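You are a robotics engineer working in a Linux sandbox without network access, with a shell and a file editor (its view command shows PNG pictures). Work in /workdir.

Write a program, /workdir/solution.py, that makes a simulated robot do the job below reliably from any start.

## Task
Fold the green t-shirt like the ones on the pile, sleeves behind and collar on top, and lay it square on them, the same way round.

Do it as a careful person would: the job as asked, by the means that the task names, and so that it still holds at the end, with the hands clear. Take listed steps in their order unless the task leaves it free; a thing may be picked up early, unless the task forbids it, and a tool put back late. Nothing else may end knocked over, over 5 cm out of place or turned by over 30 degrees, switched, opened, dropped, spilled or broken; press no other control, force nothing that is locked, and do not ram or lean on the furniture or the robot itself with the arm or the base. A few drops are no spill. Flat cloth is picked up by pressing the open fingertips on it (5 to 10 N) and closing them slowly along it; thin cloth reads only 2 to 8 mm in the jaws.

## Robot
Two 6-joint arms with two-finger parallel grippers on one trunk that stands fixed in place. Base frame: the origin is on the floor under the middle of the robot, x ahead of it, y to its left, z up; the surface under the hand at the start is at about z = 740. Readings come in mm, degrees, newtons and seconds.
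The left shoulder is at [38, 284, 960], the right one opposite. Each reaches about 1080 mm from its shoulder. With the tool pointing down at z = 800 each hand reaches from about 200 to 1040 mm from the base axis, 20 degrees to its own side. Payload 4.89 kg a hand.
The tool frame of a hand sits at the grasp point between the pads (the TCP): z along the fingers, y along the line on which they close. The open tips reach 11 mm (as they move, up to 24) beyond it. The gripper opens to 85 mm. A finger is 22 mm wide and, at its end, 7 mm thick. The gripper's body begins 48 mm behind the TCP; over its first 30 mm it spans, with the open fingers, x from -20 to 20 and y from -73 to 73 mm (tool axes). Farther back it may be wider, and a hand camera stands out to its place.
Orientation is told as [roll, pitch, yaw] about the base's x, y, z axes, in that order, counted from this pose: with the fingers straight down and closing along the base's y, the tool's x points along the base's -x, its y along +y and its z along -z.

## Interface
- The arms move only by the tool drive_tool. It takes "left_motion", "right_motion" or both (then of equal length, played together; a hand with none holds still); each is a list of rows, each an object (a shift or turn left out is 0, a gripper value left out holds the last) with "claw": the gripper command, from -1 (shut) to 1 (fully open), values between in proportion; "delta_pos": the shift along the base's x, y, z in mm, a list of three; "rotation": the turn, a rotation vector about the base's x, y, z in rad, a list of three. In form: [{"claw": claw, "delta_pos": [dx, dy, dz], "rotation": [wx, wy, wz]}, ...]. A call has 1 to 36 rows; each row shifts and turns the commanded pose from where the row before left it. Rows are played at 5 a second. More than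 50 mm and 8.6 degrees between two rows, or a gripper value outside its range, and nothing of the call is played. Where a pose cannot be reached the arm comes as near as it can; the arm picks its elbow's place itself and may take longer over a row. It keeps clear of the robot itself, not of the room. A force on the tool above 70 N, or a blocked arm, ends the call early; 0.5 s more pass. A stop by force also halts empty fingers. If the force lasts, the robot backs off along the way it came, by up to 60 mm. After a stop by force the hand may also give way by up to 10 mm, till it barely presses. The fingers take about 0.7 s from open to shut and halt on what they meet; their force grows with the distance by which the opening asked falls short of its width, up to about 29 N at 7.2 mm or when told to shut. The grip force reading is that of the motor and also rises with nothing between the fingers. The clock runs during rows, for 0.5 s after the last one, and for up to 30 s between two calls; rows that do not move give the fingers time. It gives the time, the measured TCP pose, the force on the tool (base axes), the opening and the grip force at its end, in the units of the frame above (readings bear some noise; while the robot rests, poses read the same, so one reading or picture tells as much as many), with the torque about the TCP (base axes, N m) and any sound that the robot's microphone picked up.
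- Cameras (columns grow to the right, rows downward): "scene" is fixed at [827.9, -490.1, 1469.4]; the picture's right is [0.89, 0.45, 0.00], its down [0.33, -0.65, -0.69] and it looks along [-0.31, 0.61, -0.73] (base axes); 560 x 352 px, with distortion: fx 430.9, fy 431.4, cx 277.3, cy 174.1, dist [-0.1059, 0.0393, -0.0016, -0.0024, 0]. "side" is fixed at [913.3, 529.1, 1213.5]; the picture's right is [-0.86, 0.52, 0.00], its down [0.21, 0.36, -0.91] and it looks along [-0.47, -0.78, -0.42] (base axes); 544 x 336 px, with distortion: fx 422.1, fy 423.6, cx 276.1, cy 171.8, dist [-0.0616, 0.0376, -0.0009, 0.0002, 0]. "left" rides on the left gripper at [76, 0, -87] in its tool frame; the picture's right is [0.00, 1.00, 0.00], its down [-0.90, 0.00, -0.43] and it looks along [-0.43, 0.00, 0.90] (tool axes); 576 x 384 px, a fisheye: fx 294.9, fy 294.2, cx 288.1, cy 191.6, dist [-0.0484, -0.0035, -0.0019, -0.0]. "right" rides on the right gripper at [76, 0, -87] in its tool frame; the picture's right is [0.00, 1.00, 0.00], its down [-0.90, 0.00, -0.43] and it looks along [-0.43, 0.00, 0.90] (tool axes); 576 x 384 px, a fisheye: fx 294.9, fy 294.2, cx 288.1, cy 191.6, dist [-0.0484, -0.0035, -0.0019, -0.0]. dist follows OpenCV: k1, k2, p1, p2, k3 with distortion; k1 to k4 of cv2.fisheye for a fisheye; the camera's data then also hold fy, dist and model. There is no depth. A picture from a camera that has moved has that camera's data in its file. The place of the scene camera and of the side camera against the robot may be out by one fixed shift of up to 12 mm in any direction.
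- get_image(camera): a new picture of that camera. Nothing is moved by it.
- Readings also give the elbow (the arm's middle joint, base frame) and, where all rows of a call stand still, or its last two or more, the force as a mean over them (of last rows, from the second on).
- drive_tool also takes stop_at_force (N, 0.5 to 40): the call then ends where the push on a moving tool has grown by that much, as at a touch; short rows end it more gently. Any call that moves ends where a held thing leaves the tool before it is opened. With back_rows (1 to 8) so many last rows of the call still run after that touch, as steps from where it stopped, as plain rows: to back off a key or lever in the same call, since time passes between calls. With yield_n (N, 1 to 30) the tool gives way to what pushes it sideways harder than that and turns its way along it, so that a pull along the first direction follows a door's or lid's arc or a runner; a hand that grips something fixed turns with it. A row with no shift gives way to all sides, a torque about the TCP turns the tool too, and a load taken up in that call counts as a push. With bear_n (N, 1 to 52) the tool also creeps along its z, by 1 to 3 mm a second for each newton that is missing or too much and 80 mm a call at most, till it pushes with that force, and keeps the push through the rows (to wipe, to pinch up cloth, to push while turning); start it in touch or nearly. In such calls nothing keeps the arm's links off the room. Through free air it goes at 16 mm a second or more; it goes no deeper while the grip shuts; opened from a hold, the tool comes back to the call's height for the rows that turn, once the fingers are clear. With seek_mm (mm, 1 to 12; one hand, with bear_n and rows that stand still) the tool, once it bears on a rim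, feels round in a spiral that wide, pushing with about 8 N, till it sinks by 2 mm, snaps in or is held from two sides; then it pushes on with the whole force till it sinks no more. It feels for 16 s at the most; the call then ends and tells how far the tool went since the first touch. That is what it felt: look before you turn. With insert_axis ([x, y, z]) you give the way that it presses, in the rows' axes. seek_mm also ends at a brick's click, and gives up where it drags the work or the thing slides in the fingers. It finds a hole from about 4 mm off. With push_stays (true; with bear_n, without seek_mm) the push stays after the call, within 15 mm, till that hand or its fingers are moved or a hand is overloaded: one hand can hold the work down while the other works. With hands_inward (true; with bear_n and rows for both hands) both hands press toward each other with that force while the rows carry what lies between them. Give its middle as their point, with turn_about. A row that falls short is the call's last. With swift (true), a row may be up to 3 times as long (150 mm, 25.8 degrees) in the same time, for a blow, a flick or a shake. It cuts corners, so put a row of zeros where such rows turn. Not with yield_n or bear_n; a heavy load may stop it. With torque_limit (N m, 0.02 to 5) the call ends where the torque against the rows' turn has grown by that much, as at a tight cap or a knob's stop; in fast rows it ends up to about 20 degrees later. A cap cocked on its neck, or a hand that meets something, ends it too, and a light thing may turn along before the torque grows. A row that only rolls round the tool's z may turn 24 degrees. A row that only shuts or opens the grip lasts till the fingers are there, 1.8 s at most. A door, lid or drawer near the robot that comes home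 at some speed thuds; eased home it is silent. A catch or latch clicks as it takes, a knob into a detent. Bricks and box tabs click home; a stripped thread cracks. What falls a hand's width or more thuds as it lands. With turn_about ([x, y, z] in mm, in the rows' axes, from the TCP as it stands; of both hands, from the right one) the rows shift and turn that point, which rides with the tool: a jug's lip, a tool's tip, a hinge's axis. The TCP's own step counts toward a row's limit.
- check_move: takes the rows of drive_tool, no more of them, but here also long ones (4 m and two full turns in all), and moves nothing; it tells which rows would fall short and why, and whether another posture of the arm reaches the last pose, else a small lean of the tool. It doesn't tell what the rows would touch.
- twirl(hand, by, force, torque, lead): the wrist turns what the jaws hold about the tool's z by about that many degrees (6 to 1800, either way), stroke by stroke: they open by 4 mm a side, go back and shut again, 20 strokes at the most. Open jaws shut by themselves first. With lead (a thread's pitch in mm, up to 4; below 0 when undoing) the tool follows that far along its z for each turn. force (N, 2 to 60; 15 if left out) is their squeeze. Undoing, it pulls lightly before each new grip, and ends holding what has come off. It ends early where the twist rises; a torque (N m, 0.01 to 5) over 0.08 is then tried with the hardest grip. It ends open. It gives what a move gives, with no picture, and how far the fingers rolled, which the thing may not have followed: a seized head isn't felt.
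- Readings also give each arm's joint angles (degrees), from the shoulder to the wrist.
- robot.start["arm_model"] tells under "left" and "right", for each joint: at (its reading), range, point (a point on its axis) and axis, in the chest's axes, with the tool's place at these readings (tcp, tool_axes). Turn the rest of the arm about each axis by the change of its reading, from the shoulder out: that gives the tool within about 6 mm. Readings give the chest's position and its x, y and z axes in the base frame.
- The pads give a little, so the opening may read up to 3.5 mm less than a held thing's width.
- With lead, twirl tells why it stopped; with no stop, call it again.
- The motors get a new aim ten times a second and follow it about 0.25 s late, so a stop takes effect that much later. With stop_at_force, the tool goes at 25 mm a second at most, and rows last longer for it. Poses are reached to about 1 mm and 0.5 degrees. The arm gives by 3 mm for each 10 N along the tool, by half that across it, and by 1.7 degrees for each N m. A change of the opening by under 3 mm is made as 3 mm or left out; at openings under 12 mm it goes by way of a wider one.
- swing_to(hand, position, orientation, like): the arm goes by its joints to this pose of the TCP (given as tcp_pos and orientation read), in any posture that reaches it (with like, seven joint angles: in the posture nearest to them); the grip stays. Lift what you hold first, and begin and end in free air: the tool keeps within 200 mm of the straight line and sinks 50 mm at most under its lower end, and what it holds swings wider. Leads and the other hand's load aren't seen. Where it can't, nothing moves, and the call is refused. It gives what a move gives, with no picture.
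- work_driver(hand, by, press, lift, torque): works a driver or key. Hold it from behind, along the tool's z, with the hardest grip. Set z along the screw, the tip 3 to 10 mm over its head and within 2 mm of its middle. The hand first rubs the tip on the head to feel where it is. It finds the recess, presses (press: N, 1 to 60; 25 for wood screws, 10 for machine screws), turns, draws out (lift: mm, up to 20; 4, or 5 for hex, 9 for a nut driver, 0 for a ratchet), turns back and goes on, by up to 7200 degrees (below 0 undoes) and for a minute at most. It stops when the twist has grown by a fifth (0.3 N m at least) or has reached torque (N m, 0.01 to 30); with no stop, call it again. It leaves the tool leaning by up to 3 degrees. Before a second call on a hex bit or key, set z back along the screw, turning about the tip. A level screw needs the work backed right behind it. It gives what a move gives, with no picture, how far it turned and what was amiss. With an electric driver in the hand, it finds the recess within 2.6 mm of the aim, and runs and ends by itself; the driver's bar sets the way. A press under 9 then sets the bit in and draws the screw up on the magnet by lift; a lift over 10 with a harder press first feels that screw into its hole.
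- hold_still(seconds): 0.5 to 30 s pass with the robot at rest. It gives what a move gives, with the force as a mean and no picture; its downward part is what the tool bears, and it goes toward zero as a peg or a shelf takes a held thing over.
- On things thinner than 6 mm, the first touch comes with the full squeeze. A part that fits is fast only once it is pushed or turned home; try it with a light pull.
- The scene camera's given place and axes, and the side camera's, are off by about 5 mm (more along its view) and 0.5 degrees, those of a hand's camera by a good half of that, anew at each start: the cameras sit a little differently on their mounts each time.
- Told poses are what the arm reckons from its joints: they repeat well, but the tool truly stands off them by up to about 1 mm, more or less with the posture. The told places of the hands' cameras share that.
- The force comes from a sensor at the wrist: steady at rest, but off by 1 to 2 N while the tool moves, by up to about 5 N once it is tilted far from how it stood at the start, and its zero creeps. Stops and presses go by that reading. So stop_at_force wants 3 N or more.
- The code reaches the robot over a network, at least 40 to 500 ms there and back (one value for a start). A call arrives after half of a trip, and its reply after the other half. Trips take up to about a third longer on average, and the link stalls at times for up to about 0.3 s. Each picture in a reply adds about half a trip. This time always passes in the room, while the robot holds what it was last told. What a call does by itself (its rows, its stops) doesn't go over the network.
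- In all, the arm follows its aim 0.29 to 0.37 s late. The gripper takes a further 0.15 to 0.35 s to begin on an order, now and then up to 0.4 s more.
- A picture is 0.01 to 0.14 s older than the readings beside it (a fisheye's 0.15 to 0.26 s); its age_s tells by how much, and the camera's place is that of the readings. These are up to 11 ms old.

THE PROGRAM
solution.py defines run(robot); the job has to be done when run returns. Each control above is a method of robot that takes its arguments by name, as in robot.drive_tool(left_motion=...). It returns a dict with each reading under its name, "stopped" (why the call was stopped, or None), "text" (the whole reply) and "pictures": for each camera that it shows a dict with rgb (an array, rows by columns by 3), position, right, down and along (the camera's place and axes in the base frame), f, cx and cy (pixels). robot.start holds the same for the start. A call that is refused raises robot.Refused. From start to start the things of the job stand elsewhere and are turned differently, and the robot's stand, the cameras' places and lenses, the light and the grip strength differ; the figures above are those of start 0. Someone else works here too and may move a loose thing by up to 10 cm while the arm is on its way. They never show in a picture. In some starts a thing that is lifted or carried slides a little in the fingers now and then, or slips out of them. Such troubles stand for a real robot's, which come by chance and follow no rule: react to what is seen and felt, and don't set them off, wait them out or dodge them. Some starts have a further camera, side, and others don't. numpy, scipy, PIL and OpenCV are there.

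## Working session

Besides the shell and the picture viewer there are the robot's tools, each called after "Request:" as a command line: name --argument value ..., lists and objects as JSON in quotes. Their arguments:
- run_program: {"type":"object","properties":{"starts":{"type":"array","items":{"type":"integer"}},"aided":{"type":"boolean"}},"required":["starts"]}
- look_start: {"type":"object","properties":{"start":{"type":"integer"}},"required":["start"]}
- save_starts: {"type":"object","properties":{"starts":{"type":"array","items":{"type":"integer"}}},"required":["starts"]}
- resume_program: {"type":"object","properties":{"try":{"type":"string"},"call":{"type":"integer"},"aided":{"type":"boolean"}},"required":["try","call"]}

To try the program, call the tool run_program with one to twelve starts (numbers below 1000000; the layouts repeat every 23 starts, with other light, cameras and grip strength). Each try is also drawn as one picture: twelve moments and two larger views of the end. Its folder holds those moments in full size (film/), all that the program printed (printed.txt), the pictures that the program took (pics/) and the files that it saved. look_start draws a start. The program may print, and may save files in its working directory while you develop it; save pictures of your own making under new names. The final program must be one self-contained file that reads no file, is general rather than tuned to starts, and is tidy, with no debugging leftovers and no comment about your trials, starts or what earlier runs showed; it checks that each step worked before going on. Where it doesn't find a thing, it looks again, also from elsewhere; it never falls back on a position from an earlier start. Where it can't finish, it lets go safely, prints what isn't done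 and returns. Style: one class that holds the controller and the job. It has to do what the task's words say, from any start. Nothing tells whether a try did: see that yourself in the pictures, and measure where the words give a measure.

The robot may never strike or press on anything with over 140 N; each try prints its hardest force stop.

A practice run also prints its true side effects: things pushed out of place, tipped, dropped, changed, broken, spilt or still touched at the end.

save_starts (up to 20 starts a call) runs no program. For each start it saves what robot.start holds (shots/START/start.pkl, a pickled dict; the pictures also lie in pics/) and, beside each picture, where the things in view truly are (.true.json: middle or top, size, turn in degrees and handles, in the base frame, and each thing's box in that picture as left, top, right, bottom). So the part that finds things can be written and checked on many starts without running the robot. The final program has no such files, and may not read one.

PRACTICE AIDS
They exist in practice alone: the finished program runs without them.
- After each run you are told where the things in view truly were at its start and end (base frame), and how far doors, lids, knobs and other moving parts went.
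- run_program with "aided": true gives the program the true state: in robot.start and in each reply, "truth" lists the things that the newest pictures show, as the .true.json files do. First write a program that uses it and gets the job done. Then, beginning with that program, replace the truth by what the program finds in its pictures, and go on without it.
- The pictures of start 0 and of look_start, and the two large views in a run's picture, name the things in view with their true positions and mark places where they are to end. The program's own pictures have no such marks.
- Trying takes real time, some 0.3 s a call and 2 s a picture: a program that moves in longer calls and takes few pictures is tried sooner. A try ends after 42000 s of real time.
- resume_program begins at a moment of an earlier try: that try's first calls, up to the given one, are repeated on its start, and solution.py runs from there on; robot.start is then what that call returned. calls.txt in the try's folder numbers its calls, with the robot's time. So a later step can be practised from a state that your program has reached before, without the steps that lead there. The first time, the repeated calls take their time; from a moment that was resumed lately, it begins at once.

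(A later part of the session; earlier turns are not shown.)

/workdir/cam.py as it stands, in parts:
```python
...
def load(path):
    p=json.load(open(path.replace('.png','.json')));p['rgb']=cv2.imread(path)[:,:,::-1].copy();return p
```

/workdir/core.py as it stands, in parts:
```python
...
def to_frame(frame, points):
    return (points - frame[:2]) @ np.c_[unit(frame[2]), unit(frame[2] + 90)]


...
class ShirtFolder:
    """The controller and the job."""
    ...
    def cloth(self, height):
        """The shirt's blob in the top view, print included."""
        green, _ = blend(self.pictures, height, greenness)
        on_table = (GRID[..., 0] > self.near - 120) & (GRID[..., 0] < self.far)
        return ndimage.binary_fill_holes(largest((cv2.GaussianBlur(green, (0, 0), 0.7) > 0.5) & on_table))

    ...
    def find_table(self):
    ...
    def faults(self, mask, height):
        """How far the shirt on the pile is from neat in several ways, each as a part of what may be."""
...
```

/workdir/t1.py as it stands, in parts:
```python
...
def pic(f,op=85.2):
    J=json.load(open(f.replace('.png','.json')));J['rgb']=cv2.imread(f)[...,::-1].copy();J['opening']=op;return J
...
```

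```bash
            self.gripping = list(plan)
            self.drive({hand: [{"delta_pos": [0, 0, -0.1]}] * (3 if on_table else 8)
                        + [{"claw": claw_for(gap), "delta_pos": [*(ways[hand] * opening / 12), 0.2]}
                           for gap in np.linspace(opening, 0, 7)[1:]]
                        + [{"delta_pos": [0, 0, 0.1]}] * 2 for hand in poses}, bear_n=self.PRESS)
            poses = {hand: pose + [*(6 * ways[hand]), 0, 0, 0, 0] for hand, pose in poses.items() if not self.holds(hand, wanted)}
            if not poses:
                return
            self.let_go(list(poses), rise=40)
            opening += 10
            self.move({hand: [self.above(hand, pose, 50)] * 3 for hand, pose in poses.items()}, [opening] * 3)
        raise Setback("a pinch came up empty")

    def lift_along(self, plan, last, step):
        """Takes pinched cloth along the tracks up to a pose. If a hand loses it on the way up, it is laid back."""
        try:
            self.move({hand: track[1:last + 1] for hand, track in plan.items()}, step=step, rest=1)
            self.check_grips()
        except Setback:
            passed = np.argmin(sum(np.linalg.norm((np.array(track[:last + 1]) - self.pose(hand))[:, :3], axis=1)
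                                   for hand, track in plan.items()))
            self.move({hand: track[passed:] if passed > 3 else [*track[passed:0:-1], track[0] + [0, 0, 14, 0, 0, 0]]
                       for hand, track in plan.items()}, step=step)
            self.let_go(list(plan))
            raise

    def let_go(self, hands, opening=22.0, rise=90.0):
        """Opens a little and lifts the hands."""
        poses = {hand: self.pose(hand) for hand in hands}
        self.gripping = [hand for hand in self.gripping if hand not in hands]
        self.drive({hand: [{"claw": claw_for(opening)}] for hand in hands})
        self.move({hand: [self.above(hand, pose, height) for height in (30, rise)] for hand, pose in poses.items()}, step=30)

''')
between('    # ---- Unfolding',None,open('/dev/stdin').read() if 0 else '@@TAIL@@')
open('tmp/head.py','w').write(s.replace('@@TAIL@@',''))
E
cat > tmp/tail.py <<'E'
    # ---- Unfolding

    # The way of the hands as they lay a hanging shirt out: how far before the end, and how high.
    LAY = [(425, 470), (425, 405), (365, 320), (255, 190), (135, 80), (45, 30), (0, 12)]

    def tension(self):
        line = self.pose("left")[:3] - self.pose("right")[:3]
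        pull = np.array(self.state["right_wrist_force"]) - np.array(self.state["left_wrist_force"])
        return float(pull @ line / np.linalg.norm(line) / 2)

    def pick_grips(self, mask):
        """Two places to hang the shirt from: the hem's corners if they show and have not just failed to flatten it,
        else other ends of its outline. Also tells whether they are the hem's, the one on the frame's left first."""
        end, by_hem = self.last_lay or (None, False)
        frame = fit_shape(mask, self.shape(), range(0, 360, 6), None if by_hem else end)
        depth = depth_of(mask)
        shared = np.abs(sample(depth, to_base(frame, *points_along(self.shape()).T))) < 12
        mask = mask & (GRID[..., 0] > self.near) & (GRID[..., 1] < self.left_edge)
        if shared.mean() > 0.3 and area_of(mask) > 0.85 * self.width ** 2:
            pairs = [((self.HEM, 1), (self.HEM, -1))] + [
                ((one, side), (other, side * turn)) for one, other, turn in (
                    (self.CUFF, self.NECK, -1), (self.CUFF, self.CUFF, -1), (self.CUFF, self.HEM, 1), (self.CUFF, self.NECK, 1))
                for side in (1, -1)]
            for pair in pairs[int(by_hem and end[2] == 0):]:
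                marks = np.array([to_base(frame, *(self.HALF[mark] * [1, side] * self.width)) for mark, side in pair])
                hem = pair is pairs[0]
                if (np.abs(sample(depth, marks)) < (55 if hem else 35)).all():
                    return [self.inside(mask, mark, 12 if hem else 13) for mark in marks], hem
        rim = place_of(cv2.convexHull(np.argwhere(depth_of(mask) >= 13).astype(np.int32))[:, 0])
        chords = np.linalg.norm(rim[:, None] - rim[None], axis=-1)
        return list(rim[list(np.unravel_index(np.argmax(chords), chords.shape))]), False

    def pair_tracks(self, stops, span):
        """Tracks of two hands a span apart. A stop is their middle, their height and the heading from right to left."""
        return {hand: np.array([[*(middle + SIDE[hand] * span / 2 * unit(line)), TABLE + z, line, 0, 0]
                                for middle, z, line in stops]) for hand in HANDS}

    def lay_stops(self, end, line):
        """The stops of a lay that ends in a frame, after a first one at which the shirt is drawn taut."""
        drop = 0 if end[2] == 0 else 45
        hang = to_base(end, -295.0)
        hang[0] = min(hang[0], 600)
        return [(hang, 490 - drop, line)] + [(to_base(end, -run), z - drop * z / 470, line) for run, z in self.LAY]

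    def cross_lay(self, line):
        """Where a lay along the table ends best, so that the hands can swap the corners that trail."""
        near_hand = "left" if line else "right"
        costs = {}
        for y in np.arange(self.left_edge - 40, min(self.pile_edge() + 400, self.left_edge - 41), -40):
            end = np.array([max(self.near + 45, 350) + 145, y, 90])
            cost, _ = self.fit_tracks(self.pair_tracks([(middle, z, line) for middle, z, _ in self.lay_stops(end, line)[2::5]], 320),
                                      {hand: np.zeros(6) for hand in HANDS})
            corner = [end[0] + 165, y - (300 if line else 360), TABLE, 45 * SIDE[near_hand], 0, 0]
            costs[tuple(end)] = cost + self.lean_for({near_hand: corner})[0] + 0.02 * abs(y - self.work_place()[1] - 200)
        return np.array(min(costs, key=costs.get))

    def plan_lay(self, places, owners, lays):
        """Plans to take places in one of these orders of hands and to lay them out in one of these ways."""
        choices = []
        for order, (end, line) in itertools.product(owners, lays):
            held = dict(zip(order, places))
            first = wrap(heading(held["left"] - held["right"]) - 90) + 90
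            if abs(first - 90) > 125:
                continue
            stops = self.lay_stops(end, line)
            middle, span = np.mean(places, axis=0), np.linalg.norm(places[0] - places[1])
            rising = [(middle + part * (stops[0][0] - middle), 150 + part * (stops[0][1] - 150), first + part * (line - first))
                      for part in (0.25, 0.5, 0.75, 1)]
            parts = [self.pair_tracks([(middle, 0, first), (middle, 150, first)], span),
                     self.pair_tracks(rising, np.clip(span - 25, 200, max(260, span - 70))), self.pair_tracks(stops[2::5], 295)]
            tracks = {hand: np.vstack([part[hand] for part in parts]) - [0, 0, 0, first, 0, 0] for hand in HANDS}
            for hand, track in tracks.items():
                track[0, 2] = self.floor_at(held[hand])
            choices.append((0.1 * abs(line - first), {hand: (first + 90, tracks[hand]) for hand in HANDS}))
        return self.plan_grips(choices)

    def spread(self, mask, face_up):
        """Lifts the shirt by two places, draws it taut and lays it out. Hem corners that the hands can take the
        right way round are laid ahead, which leaves the shirt face down with the collar near. Else it is laid along
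        the table if it fits there, so that either hand can take either corner next."""
        thickness = self.VIEWS[self.stage][2]
        places, hem = self.pick_grips(mask)
        self.stage, self.last_lay, self.touch_ups = self.FLAT, None, 0
        lays, plan = [(np.r_[self.work_place() - [15, 0], 0], 90)], None
        if hem:
            plan = self.plan_lay(places, [HANDS if face_up else HANDS[::-1]], lays)
        elif np.linalg.norm(places[0] - places[1]) > 345:
            plan = self.plan_lay(places, [HANDS, HANDS[::-1]], lays)
        if plan is None:
            lays = [(self.cross_lay(line), line) for line in (180, 0)]
            plan = self.plan_lay(places, [HANDS, HANDS[::-1]], lays)
        if plan is None:
            self.drag_away(mask, places, thickness)
            return
        ends = {hand: track[-1] for hand, track in plan.items()}
        end, line = min(lays, key=lambda lay: abs(wrap(lay[1] - heading(ends["left"] - ends["right"]))))
        stops = self.lay_stops(end, line)

        def tracks(stops, span):
            return {hand: [[x, y, max(z, self.floor_at([x, y]) + 12), ends[hand][3], 0, 0] for x, y, z in track[:, :3]]
                    for hand, track in self.pair_tracks(stops, span).items()}

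        def in_reach(span):
            return self.fit_tracks(tracks([stops[0], stops[2], stops[-1]], span), ends)[1] is not None

        self.pinch(plan, {hand: self.place - track[0][:2] for hand, track in plan.items()}, 30.0 if hem else 40.0, thickness)
        self.move({hand: track[1:-2] for hand, track in plan.items()}, rest=3)
        self.check_grips()
        span = np.linalg.norm(self.pose("left")[:2] - self.pose("right")[:2])
        slack, pull = self.tension(), 0.0
        while pull < 1.3 and span < (470 if line == 90 else 335) and in_reach(span + 15):
            span += 18 if pull > 0.4 or hem else 26
            self.carry(tracks(stops[:1], span), rest=2)
            pull = self.tension() - slack
        self.place = to_base(end, -200.0)
        self.carry(tracks(stops[1:], span - np.clip(4 + 3 * pull, 11 * (pull < 1.3), 16)), step=42)
        self.let_go(HANDS)
        self.last_lay = end, hem

    def drag_away(self, mask, places, thickness):
        """Takes the shirt by one of these places with one hand and draws it out on the free part of the table."""
        middle = GRID[mask].mean(0)
        plan = self.plan_grips([(10 * rank, {hand: (heading(middle - place), [
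            [*place, self.floor_at(place), 0, 0, 0], [*middle, TABLE + 260, 0, 0, 0]])})
            for rank, place in enumerate(places) for hand in HANDS])
        if plan is None:
            raise Setback("the shirt is out of reach")
        self.pinch(plan, {hand: middle - track[0][:2] for hand, track in plan.items()}, 30.0, thickness)
        self.stage, self.place = self.FLAT, middle
        self.move({hand: track[1:] for hand, track in plan.items()}, step=32)
        self.check_grips()
        self.draw_out(*plan)

    def draw_out(self, hand):
        """Lays what hangs from one hand out in a line across the free part of the table."""
        here = self.pose(hand)
        end = np.array([max(self.near + 220, 560), self.work_place()[1] + 190, 90])
        stops = [(0.8 * here[:2] + 0.2 * to_base(end, -400.0), 530)] + [
            (to_base(end, -0.9 * run), z + 0.1 * run) for run, z in self.LAY[:-2] + self.LAY[-1:]]
        self.stage, self.last_lay, self.place = self.FLAT, None, to_base(end, -200.0)
        self.carry({hand: [[*place, TABLE + z, here[3] / 2, 0, 0] for place, z in stops]})
        self.let_go([hand])

    def put_down(self):
        """After a setback: lays down what is still held and frees the hands."""
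        self.gripping = [hand for hand in HANDS if self.holds(hand)]
        poses = {hand: self.pose(hand) for hand in self.gripping}
        floor = max((self.floor_at(pose[:2]) for pose in poses.values()), default=TABLE)
        height = min((pose[2] - floor for pose in poses.values()), default=0)
        if height > 110 and len(poses) == 1:
            self.travel({hand: self.parked(hand) for hand in HANDS if hand not in poses})
            self.draw_out(*poses)
        elif poses:
            if height > 30:
                self.carry({hand: [pose - [0, 0, height - 30, 0, 0, 0]] for hand, pose in poses.items()})
            self.let_go(list(poses))

    # ---- Folding

    LEAN2, OPEN2, APART, OVER, SIDE2, END2 = 45.0, 30.0, -3.0, 2.0, 22.0, 13.0
    OPEN3, INSET3, SIDE3, SHORT, LEAN3, APART3, UTMOST = 44.0, 8.0, 20.0, 7.0, 0.0, 2.0, 62.0

    def recognise(self, mask):
        """The frame of a shirt that lies smooth, collar near, and which of its sides are folded in."""
        for count in range(min(self.stage, self.STRIP), self.HEAP, -1):
            folded = (1, -1)[:count]
            frame = fit_shape(mask, self.shape(folded), range(168, 193, 3))
            limits = np.array([30, 18, 22]) + count * np.array([5, 3, 1])
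            if (self.misfits(mask, frame, folded) < limits).all() and abs(frame[2] - 180) < 15:
                return frame, folded
        return None, None

    def turn_over(self, folds, way, lean, drop, opening, height, apart=0.0):
        """Pinches places and lays each over a crease, in the direction of a unit vector.
        A fold is a place and a point on its crease. Tells whether they could be reached."""
        grips = []
        for place, crease in folds:
            held = place + way * opening / 2
            arm = (crease - held) @ way
            outward = place - np.mean([place for place, _ in folds], axis=0)
            held = held + apart * outward / max(np.linalg.norm(outward), 1)
            track = [[*place, TABLE, 0, 0, 0]]
            for part, rise in ((0.25, 0.45), (0.8, 0.8), (1.3, 0.65), (1.75, 0.3)):
                track.append([*(held + way * arm * part), TABLE + max(rise * arm, 4) + drop * part / 2, 0, *(way * lean * part / 2)])
            track.append([*(held + way * (2 * arm - 8)), TABLE + drop, 0, *(way * lean)])
            grips.append((heading(way), track))
        plan = self.plan_grips([(0, dict(zip(order, grips))) for order in itertools.permutations(HANDS, len(grips))])
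        if plan is None:
            return False
        self.pinch(plan, {hand: way for hand in plan}, opening, height)
        self.lift_along(plan, 5, 32)
        self.let_go(list(plan))
        return True

    def through_collar(self, mask, frame):
        """The frame turned about the hem's middle so that it runs through the middle of the collar."""
        points = points_along(self.shape())
        points = points[(points[:, 0] > 1.25 * self.width) & (np.abs(points[:, 1]) < 0.3 * self.width)]
        depth, turns = depth_of(mask), np.arange(-3.5, 3.6, 0.25)
        errors = [sample(depth, to_base(frame + [0, 0, turn], *points.T)).std() for turn in turns]
        return frame + [0, 0, turns[np.argmin(errors)]]

    def fold_side(self, mask, frame, side):
        """Folds one side with its sleeve onto the shirt's back."""
        line = to_frame(frame, outline_of(mask))
        hem = np.median(line[(np.abs(line[:, 1] - side * 90) < 30) & (line[:, 0] < 100), 0])
        edge = line[(np.abs(line[:, 0] - hem - 33) < 12) & (line[:, 1] * side > 0)]
        sleeve = line[line[:, 0] > 0.95 * self.width]
        reach = (sleeve[:, 1] * side).max()
        outer = sleeve[sleeve[:, 1] * side > reach - 25].mean(0)
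        half = self.pile_size[1] / 2 - 4
        folds = [(self.inside(mask, to_base(frame, outer[0], outer[1] - side * 8), 16), to_base(frame, 0.0, side * half)),
                 (to_base(frame, hem + 28.0, np.median(edge[:, 1]) - side * 16), to_base(frame, 0.0, side * (half - 6)))]
        manner = {"way": -side * unit(frame[2] + 90), "lean": 40.0, "drop": 16.0, "opening": 26.0, "height": 4.0}
        if not (self.turn_over(folds, **manner) or all(self.turn_over([fold], **manner) for fold in folds)):
            raise Setback("the fold is out of reach")

    def loose_end(self, mask, frame):
        """A fold that takes in the worst of what sticks out beside the creases, and its direction; or None."""
        line = to_frame(frame, outline_of(mask))
        middle = np.mean([np.median(line[side * line[:, 1] > 50, 1]) for side in (1, -1)])
        beyond = np.abs(line[:, 1] - middle) - self.pile_size[1] / 2
        if beyond.max() < 10:
            return None
        along, across = line[np.argmax(beyond)]
        side = np.sign(across)
        along = np.clip(along, line[:, 0].min() + 16, line[:, 0].max() - 16)
        place = to_base(frame, along, across - side * 5)
        crease = to_base(frame, along, middle + side * (self.pile_size[1] / 2 - 24 + 0.2 * beyond.max()))
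        return [(place, crease)], -side * unit(frame[2] + 90)

    def fold_half(self, mask, frame):
        """Folds the hem's half onto the collar's."""
        line = to_frame(frame, outline_of(mask))
        crease = to_base(frame, line[:, 0].max() - self.pile_size[0] - self.OVER)
        end = line[line[:, 0] < line[:, 0].min() + 90]
        places = []
        for side in (1, -1):
            across = side * (np.percentile(side * end[:, 1], 85) - self.SIDE2)
            places.append(to_base(frame, end[np.abs(end[:, 1] - across) < 8, 0].min() + self.END2, across))
        manner = {"way": unit(frame[2]), "lean": self.LEAN2, "drop": 26.0, "opening": self.OPEN2, "height": 8.0, "apart": self.APART}
        if not (self.turn_over([(place, crease) for place in places], **manner)
                or self.turn_over([(np.mean(places, axis=0), crease)], **manner)):
            raise Setback("the fold is out of reach")
        self.place = crease + unit(frame[2]) * self.pile_size[0] / 2

    # ---- Stacking

    def slide_pile(self, side, distance, lean):
        """Pushes the pile along its axes by its lowest shirt, with the right hand's open fingertips.
        The side is the heading of the push in the pile's frame."""
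        way = unit(self.pile[2] + side)
        touch = self.pile[:2] - way * (self.pile_size[side // 90 % 2] / 2 + 16)
        for yaw in sorted(wrap(self.pile[2] + side + np.array([0, 180])), key=abs):
            before, after = (np.array([*(touch + way * (run + 0.2 * lean)), TABLE - 5 + 0.07 * lean, yaw, *(-way * lean)])
                             for run in (-35, distance))
            if self.usable("right", [before, after])[2].all():
                self.travel({"left": self.parked("left"), "right": self.above("right", before, 110)})
                self.move({"right": [before + [0, 0, 25, 0, 0, 0]]})
                self.move({"right": [before, after]}, step=14, rest=1)
                clear = after - [*(30 * way), 0, 0, 0, 0]
                self.move({"right": [clear, self.above("right", clear, 110)]}, step=30)
                self.pile[:2] += distance * way
                return
        raise Setback("the pile is out of reach")

    def bring_pile_in_reach(self):
        """Finds the pile anew, and slides it a little toward the left hand if that cannot reach across it."""
        def in_reach(shift, lean):
            corner = to_base(self.pile, self.pile_size[0] / 2 + 25, self.pile_size[1] / 2 - 15) + shift
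            return arm_balls("left", [*corner, self.pile_top + 240, self.pile[2] - 90, *(lean * unit(135))])[2] > 0

        for _ in range(3):
            self.find_pile(self.pile[:2])
            if in_reach(0, self.UTMOST):
                return
            for distance, side in itertools.product(range(30, 260, 10), (180, 90)):
                shift = distance * unit(self.pile[2] + side)
                if in_reach(shift, 42) and corners_of(self.pile, self.pile_size)[:, 0].min() + shift[0] > self.near + 10:
                    if self.pile_home is None:
                        self.pile_home = self.pile[:2].copy()
                    self.slide_pile(side, distance, 0)
                    break
        raise Setback("the pile is out of reach")

    def restore_pile(self):
        """Slides the pile back to where it stood, if it was moved."""
        def seen():
            self.look_at_pile(self.pile[:2])
            measure = greenness if self.stage == self.STACKED else redness
            return GRID[hull_of(largest(blend(self.pictures, self.pile_top + 10, measure)[0] > 0.5))].mean(0)

        if self.pile_home is None:
            return
        offset = self.pile[:2] - seen()
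        for _ in range(4):
            missing = to_frame(self.pile, self.pile_home)
            if np.abs(missing).max() < 18:
                self.pile_home = None
                return
            self.slide_pile(90 * (round(heading(missing) / 90) % 4), np.abs(missing).max(), 28)
            self.pile[:2] = seen() + offset
        raise Setback("the pile is not back in its place")

    def lay_on_pile(self, frame, size):
        """Hangs the folded shirt from the corners of its fold and lays it on the pile, collar end first.
        One that lies collar near is turned face up by this."""
        opening, top = self.OPEN3, self.pile_top
        bite = self.INSET3 + opening / 2
        length, fold, turn = size[0] - bite, -size[0] / 2, wrap(self.pile[2] - frame[2], 180)
        grips = {}
        for hand in HANDS:
            across = SIDE[hand] * (size[1] / 2 - self.SIDE3)
            now = across * np.sign(unit(frame[2])[0])
            place = to_base(frame, fold + self.INSET3, now)
            track = [[*place, self.floor_at(place), 0, 0, 0],
                     [*to_base(frame, fold + bite + 30, now), self.floor_at(frame[:2]) + 90, 0, 0, 0],
                     [*to_base(frame, fold + bite + 110, now), top + length + 50, 0, 0, 0]]
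            for run, z, part in ((length + 25, length + 50, 0), (length + 15, length - 10, 0), (0.7 * length, 0.55 * length, 0.3),
                                 (0.35 * length, 0.25 * length, 0.7), (15, 20, 1), (0, 14, 1)):
                track.append([*to_base(self.pile, fold + bite - self.SHORT + run, across + SIDE[hand] * self.APART3), top + z,
                              turn, *(part * self.LEAN3 * unit(self.pile[2]))])
            grips[hand] = frame[2], track
        plan = self.plan_grips([(0, grips)])
        if plan is None:
            raise Setback("the pile is out of reach")
        self.pinch(plan, {hand: unit(frame[2]) for hand in plan}, opening, 16, least=2.2)
        self.lift_along(plan, 2, 26)
        self.move({hand: track[3:4] for hand, track in plan.items()}, step=26, rest=3)
        self.check_grips()
        self.stage, self.place = self.STACKED, self.pile[:2].copy()
        self.move({hand: track[4:] for hand, track in plan.items()}, step=26, rest=1)
        self.let_go(HANDS, 32.0)

    def faults(self, mask, height):
        """How far the shirt on the pile is from neat in several ways, each as a part of what may be."""
        frame, size = box_of(hull_of(mask), self.pile[2])
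        line = to_frame(frame, outline_of(mask))
        size[1] = sum(np.median(side * line[(side * line[:, 1] > 0) & (np.abs(line[:, 0]) < 0.35 * size[0]), 1]) for side in (1, -1))
        wanted = self.pile_size + 8
        corners = to_frame(self.pile, corners_of(frame, size))
        edges = np.array([corners[:2, 0].mean(), -corners[2:, 0].mean(), corners[::3, 1].mean(), -corners[1:3, 1].mean()])
        red = (blend(self.pictures, self.pile_top - 10, redness)[0] > 0.5) & (depth_of(mask) > -150)
        red = cv2.morphologyEx(red.astype(np.uint8), cv2.MORPH_OPEN, np.ones((3, 3))) > 0
        shown = GRID[self.print_on(mask, height + 12)]
        return frame, size, {
            "its edges are off the pile's": np.abs(edges - np.repeat(wanted, 2) / 2).max() / 25,
            "it lies askew": abs(frame[2] - self.pile[2]) / 10,
            "its size is off": np.abs(size - wanted).max() / 25,
            "it is not square": (1 - area_of(mask) / size.prod()) / 0.2,
            "a corner is missing": -sample(depth_of(mask), corners_of(frame, size)).min() / 45,
            "something sticks out": (np.abs(line) - size / 2).max() / 15,
            "its front is not in the middle on top": abs(to_frame(frame, shown)[:, 1].mean()) / 25 if len(shown) > 200 else 2.0,
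            "the pile has shifted": (np.abs(to_frame(self.pile, GRID[red])) - wanted / 2).max(initial=0) / 20}

    def check_stack(self):
        """Looks at the shirt on the pile, and lays it anew or takes it off if it is not neat and there is time.
        Gives what is wrong with it if it is to stay, else None."""
        height = self.pile_top + 14
        self.look_at_pile(self.pile[:2])
        mask = self.cloth(height)
        if area_of(mask) < 1.5e4 or np.linalg.norm(GRID[mask].mean(0) - self.pile[:2]) > 170:
            self.stage = self.FLAT
            return None
        frame, size, faults = self.faults(mask, height)
        wrong = [fault for fault, part in faults.items() if part > (0.85 if self.state["t"] < 450 else 1.0)]
        if not wrong or self.state["t"] > self.LAST_START:
            return wrong
        self.note("on the pile, but " + " and ".join(wrong))
        self.touch_ups += 1
        if self.touch_ups == 1 and set(wrong) <= set(list(faults)[:4]) and np.abs(size - self.pile_size).max() < 35:
            self.lay_on_pile(frame, np.maximum(size, self.pile_size * [1, 0]))
        else:
            necks = [self.inside(mask, to_base(frame, size[0] / 2, side * 0.15 * self.width), 12) for side in (-1, 1)]
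            self.drag_away(mask, necks, 8)
            self.find_pile(self.pile[:2])
        return None

    # ---- The job

    def advance(self):
        """Looks at the shirt on the table and takes the step that it needs next."""
        if self.stage == self.PACKET:
            self.bring_pile_in_reach()
        mask = self.find_shirt()
        if self.stage == self.PACKET:
            frame, size = box_of(hull_of(mask), 180.0)
            if np.abs(size - self.pile_size).max() < 35 and abs(frame[2] - 180) < 20:
                self.note("laying it on the pile")
                self.touch_ups = 0
                self.lay_on_pile(frame, size)
                return
        face_up = self.stage != self.HEAP and area_of(self.print_on(mask, TABLE + 3)) > 600
        frame, folded = (None, None) if face_up else self.recognise(mask)
        loose = self.loose_end(mask, frame) if folded == (1, -1) else None
        if frame is None or (loose and self.touch_ups > 2):
            self.note("spreading the shirt")
            self.spread(mask, face_up)
        elif loose:
            self.note("tucking in")
            self.stage, self.touch_ups = self.STRIP, self.touch_ups + 1
            self.turn_over(*loose, lean=40.0, drop=20.0, opening=22.0, height=6.0)
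        else:
            self.stage = len(folded) + 1
            self.note(f"fold {self.stage} of 3")
            if self.stage == self.PACKET:
                self.fold_half(mask, frame)
            else:
                self.fold_side(mask, frame if folded else self.through_collar(mask, frame), -1 if folded else 1)

    def attempt(self, step):
        """Takes a step. If it fails, puts down what is held, or at last just lets go. Tells whether it worked."""
        for action in (step, self.put_down, self.put_down, lambda: self.let_go(HANDS, 40.0)):
            try:
                action()
                return action is step
            except (Setback, self.robot.Refused, ValueError, IndexError, TypeError, cv2.error) as setback:
                self.note(f"setback: {setback}")
        return False

    def step(self):
        if self.place is None:
            self.survey()
        elif self.stage == self.STACKED:
            self.wrong = self.check_stack()
        else:
            self.advance()

    def run(self):
        failures = 0
        while self.wrong is None and failures < 6 and self.state["t"] < self.LAST_STEP:
            failures = 0 if self.attempt(self.step) else failures + 1
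        restored = self.attempt(self.restore_pile) or self.attempt(self.restore_pile)
        self.attempt(lambda: self.travel({hand: self.parked(hand) for hand in HANDS}))
        undone = ["the shirt is not folded and on the pile"] if self.wrong is None else self.wrong
        undone += [] if restored else ["the pile is not back in its place"]
        self.note("not done: " + "; ".join(undone) if undone else "done: the shirt lies folded on the pile")


def run(robot):
    ShirtFolder(robot).run()
E
sed -i 's/self.place = self.last_lay = None/self.place = self.last_lay = self.wrong = None/' tmp/head.py; cat tmp/head.py tmp/tail.py > core.py; python3 -c "import core"; head -20 t1.py; ls runs/009_start77; head -c 600 runs/009_start77/pics/136_right.json
```

```text
import sys,glob,json,numpy as np,cv2,time
import core as C
def pic(f,op=85.2):
    J=json.load(open(f.replace('.png','.json')));J['rgb']=cv2.imread(f)[...,::-1].copy();J['opening']=op;return J
class R: start={'t':0}
if __name__=='__main__':
  ST=json.load(open('tmp/stands.json'))
  for d in sorted(glob.glob('runs/005_start*')):
    s=C.ShirtFolder(R);s.pictures=[pic(f) for f in sorted(glob.glob(d+'/pics/00[2356]_*.png'))];s.find_table();n=d.split('start')[1]
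    print(n,s.near,s.far-s.near,s.left_edge,ST[n]['near'],ST[n]['left'])
  s.pile_size=np.array([219,177.]);s.width=304.
  for f in ['13/v04_flat','19/v05_flat','9/v04_flat','10/v04_flat','13/v03_drawn','19/v02_drawn']:
    m=np.load(f'runs/005_start{f}.npz')['mask'];t=time.time();fr=C.fit_shape(m,s.shape(),range(0,360,6));print(f,fr.round(),s.misfits(m,fr).round(),s.pick_grips(m,fr),round(time.time()-t,2))
  for f,fo in [('13/v05_side',(1,)),('13/v06_side',(1,-1)),('19/v06_side',(1,)),('19/v07_side',(1,-1))]:
    m=np.load(f'runs/005_start{f}.npz')['mask'];fr=C.fit_shape(m,s.shape(fo),range(150,210,3));print(f,fr.round(),s.misfits(m,fr,fo).round())
calls.txt
film
film.png
log.txt
pics
printed.txt
solution.py
v01_u.npz
v02_u.npz
v03_u.npz
v04_side.npz
v05_side.npz
v06_packet.npz
v07_done.npz
{"position": [666.1, -502.1, 1139.5], "right": [-0.0052, 1.0, -0.0043], "down": [0.8999, 0.0066, 0.436], "along": [0.436, -0.0016, -0.9], "f": 294.9, "cx": 288.1, "cy": 191.6, "fy": 294.2, "dist": [-0.0484, -0.0035, -0.0019, -0.0], "model": "fisheye", "age_s": 0.227}
```

```bash
cd /workdir && cat > t4.py <<'E'
import glob,json,numpy as np,core as C,sys
from t1 import R,pic
ST=json.load(open('tmp/stands.json'))
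if 'table' in sys.argv:
  for d in sorted(glob.glob('runs/00[5-9]_start*')):
    fs=sorted(glob.glob(d+'/pics/00[2356]_[lr]*.png'))
    if len(fs)<4: continue
    s=C.ShirtFolder(R);s.pictures=[pic(f) for f in fs];s.find_table();n=str(int(d.split('start')[1])%23)
    print(d[5:].replace('_start','.'),round(s.near-ST[n]['near']),round(s.far-s.near),round(s.left_edge-ST[n]['left']),end=' | ')
else:
  for f in sorted(glob.glob(sys.argv[1])):
    d=f.rsplit('/',1)[0];z=np.load(f);s=C.ShirtFolder(R);s.near,s.far,s.left_edge=z['table'];p=z['pile'];s.pile,s.pile_size,s.pile_top=p[:3],p[3:5],p[5];s.width=304.
    s.pictures=[pic(q) for q in sorted(glob.glob(d+'/pics/*_right.png'))[-2:]];h=s.pile_top+14;m=s.cloth(h)
    fr,size,F=s.faults(m,h);print(d[5:],C.to_frame(s.pile,fr[:2]).round(),size.round(),np.round(list(F.values()),2))
  print(list(F))
E
python3 t4.py table; echo; python3 t4.py 'runs/00[79]_*/v*done.npz'
```

```text
005.0 -4 692 0 | 005.10 -2 700 -8 | 005.13 0 708 -2 | 005.14 -12 702 -14 | 005.16 10 696 2 | 005.19 -4 694 0 | 005.21 -16 692 4 | 005.4 0 694 2 | 005.9 -2 704 2 | 006.23 -8 696 0 | 006.25 -14 704 -14 | 006.26 0 700 6 | 006.27 2 692 2 | 006.30 -28 702 -20 | 006.32 -18 720 0 | 006.34 -24 694 2 | 006.35 -6 706 2 | 006.37 -2 694 -16 | 006.40 -16 692 6 | 006.43 0 690 12 | 006.44 -14 694 -2 | 007.46 -2 692 4 | 007.47 -6 704 0 | 007.48 0 692 -16 | 007.49 -6 690 4 | 007.50 -4 698 6 | 007.52 2 702 4 | 007.55 -4 702 6 | 007.57 -18 688 -4 | 007.60 -8 694 -16 | 007.63 -8 698 4 | 007.67 -18 696 2 | 009.71 2 696 -14 | 009.72 -2 696 0 | 009.76 -20 696 -24 | 009.77 -4 698 -16 | 009.79 8 696 -4 | 009.82 4 898 -12 | 009.84 -12 698 -2 | 009.91 -2 684 4 | 009.94 2 692 -6 | 009.98 -2 698 10 | 
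007_start46 [-24.  16.] [265. 186.] [1.12 2.85 1.56 0.85 1.58 1.79 1.59 1.54]
007_start47 [-7. -3.] [212. 183.] [0.6  0.18 0.6  0.38 0.36 0.11 0.   0.  ]
007_start48 [-40.  24.] [320. 152.] [2.55 4.59 3.71 0.67 1.23 1.55 1.25 1.85]
007_start50 [-10.   6.] [214. 182.] [0.69 0.4  0.54 0.5  0.61 0.6  0.67 0.  ]
007_start52 [17.  3.] [219. 181.] [0.87 0.26 0.39 0.39 0.5  0.29 0.08 1.78]
007_start55 [-8.  4.] [219. 182.] [0.51 0.27 0.38 0.26 0.36 0.33 0.41 1.55]
007_start57 [-21.  59.] [362. 159.] [3.68 4.16 5.44 0.72 1.04 1.05 2.   0.  ]
007_start60 [16.  8.] [216. 170.] [1.03 1.65 0.58 0.71 0.96 1.03 0.64 4.94]
007_start66 [-38.  92.] [347. 165.] [5.3  5.08 4.84 0.58 1.1  1.19 2.   0.  ]
007_start67 [-21.  22.] [229. 206.] [1.34 0.3  0.91 0.85 1.09 1.94 1.3  0.71]
009_start75 [ 4. 22.] [243. 202.] [1.11 3.18 0.72 0.71 1.36 1.32 1.27 0.  ]
009_start76 [24. -1.] [227. 181.] [1.01 0.99 0.15 0.75 1.   0.5  0.06 0.  ]
009_start77 [3. 4.] [220. 187.] [0.26 0.04 0.24 0.37 0.44 0.42 0.07 0.  ]
009_start79 [19. -6.] [242. 160.] [0.99 1.12 0.94 0.87 0.94 0.61 0.25 0.  ]
009_start81 [ 0. -4.] [193. 197.] [0.7  0.44 1.37 0.55 0.7  0.8  0.46 0.  ]
009_start82 [ 7. -2.] [236. 163.] [0.7  1.74 0.92 0.66 0.91 0.79 0.74 0.  ]
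009_start91 [9. 4.] [229. 200.] [0.38 0.59 0.52 0.62 1.08 1.2  0.33 0.  ]
009_start94 [-5. 18.] [218. 157.] [1.68 2.93 1.11 0.73 1.17 1.28 0.17 0.  ]
["its edges are off the pile's", 'it lies askew', 'its size is off', 'it is not square', 'a corner is missing', 'something sticks out', 'its front is not in the middle on top', 'the pile has shifted']
```

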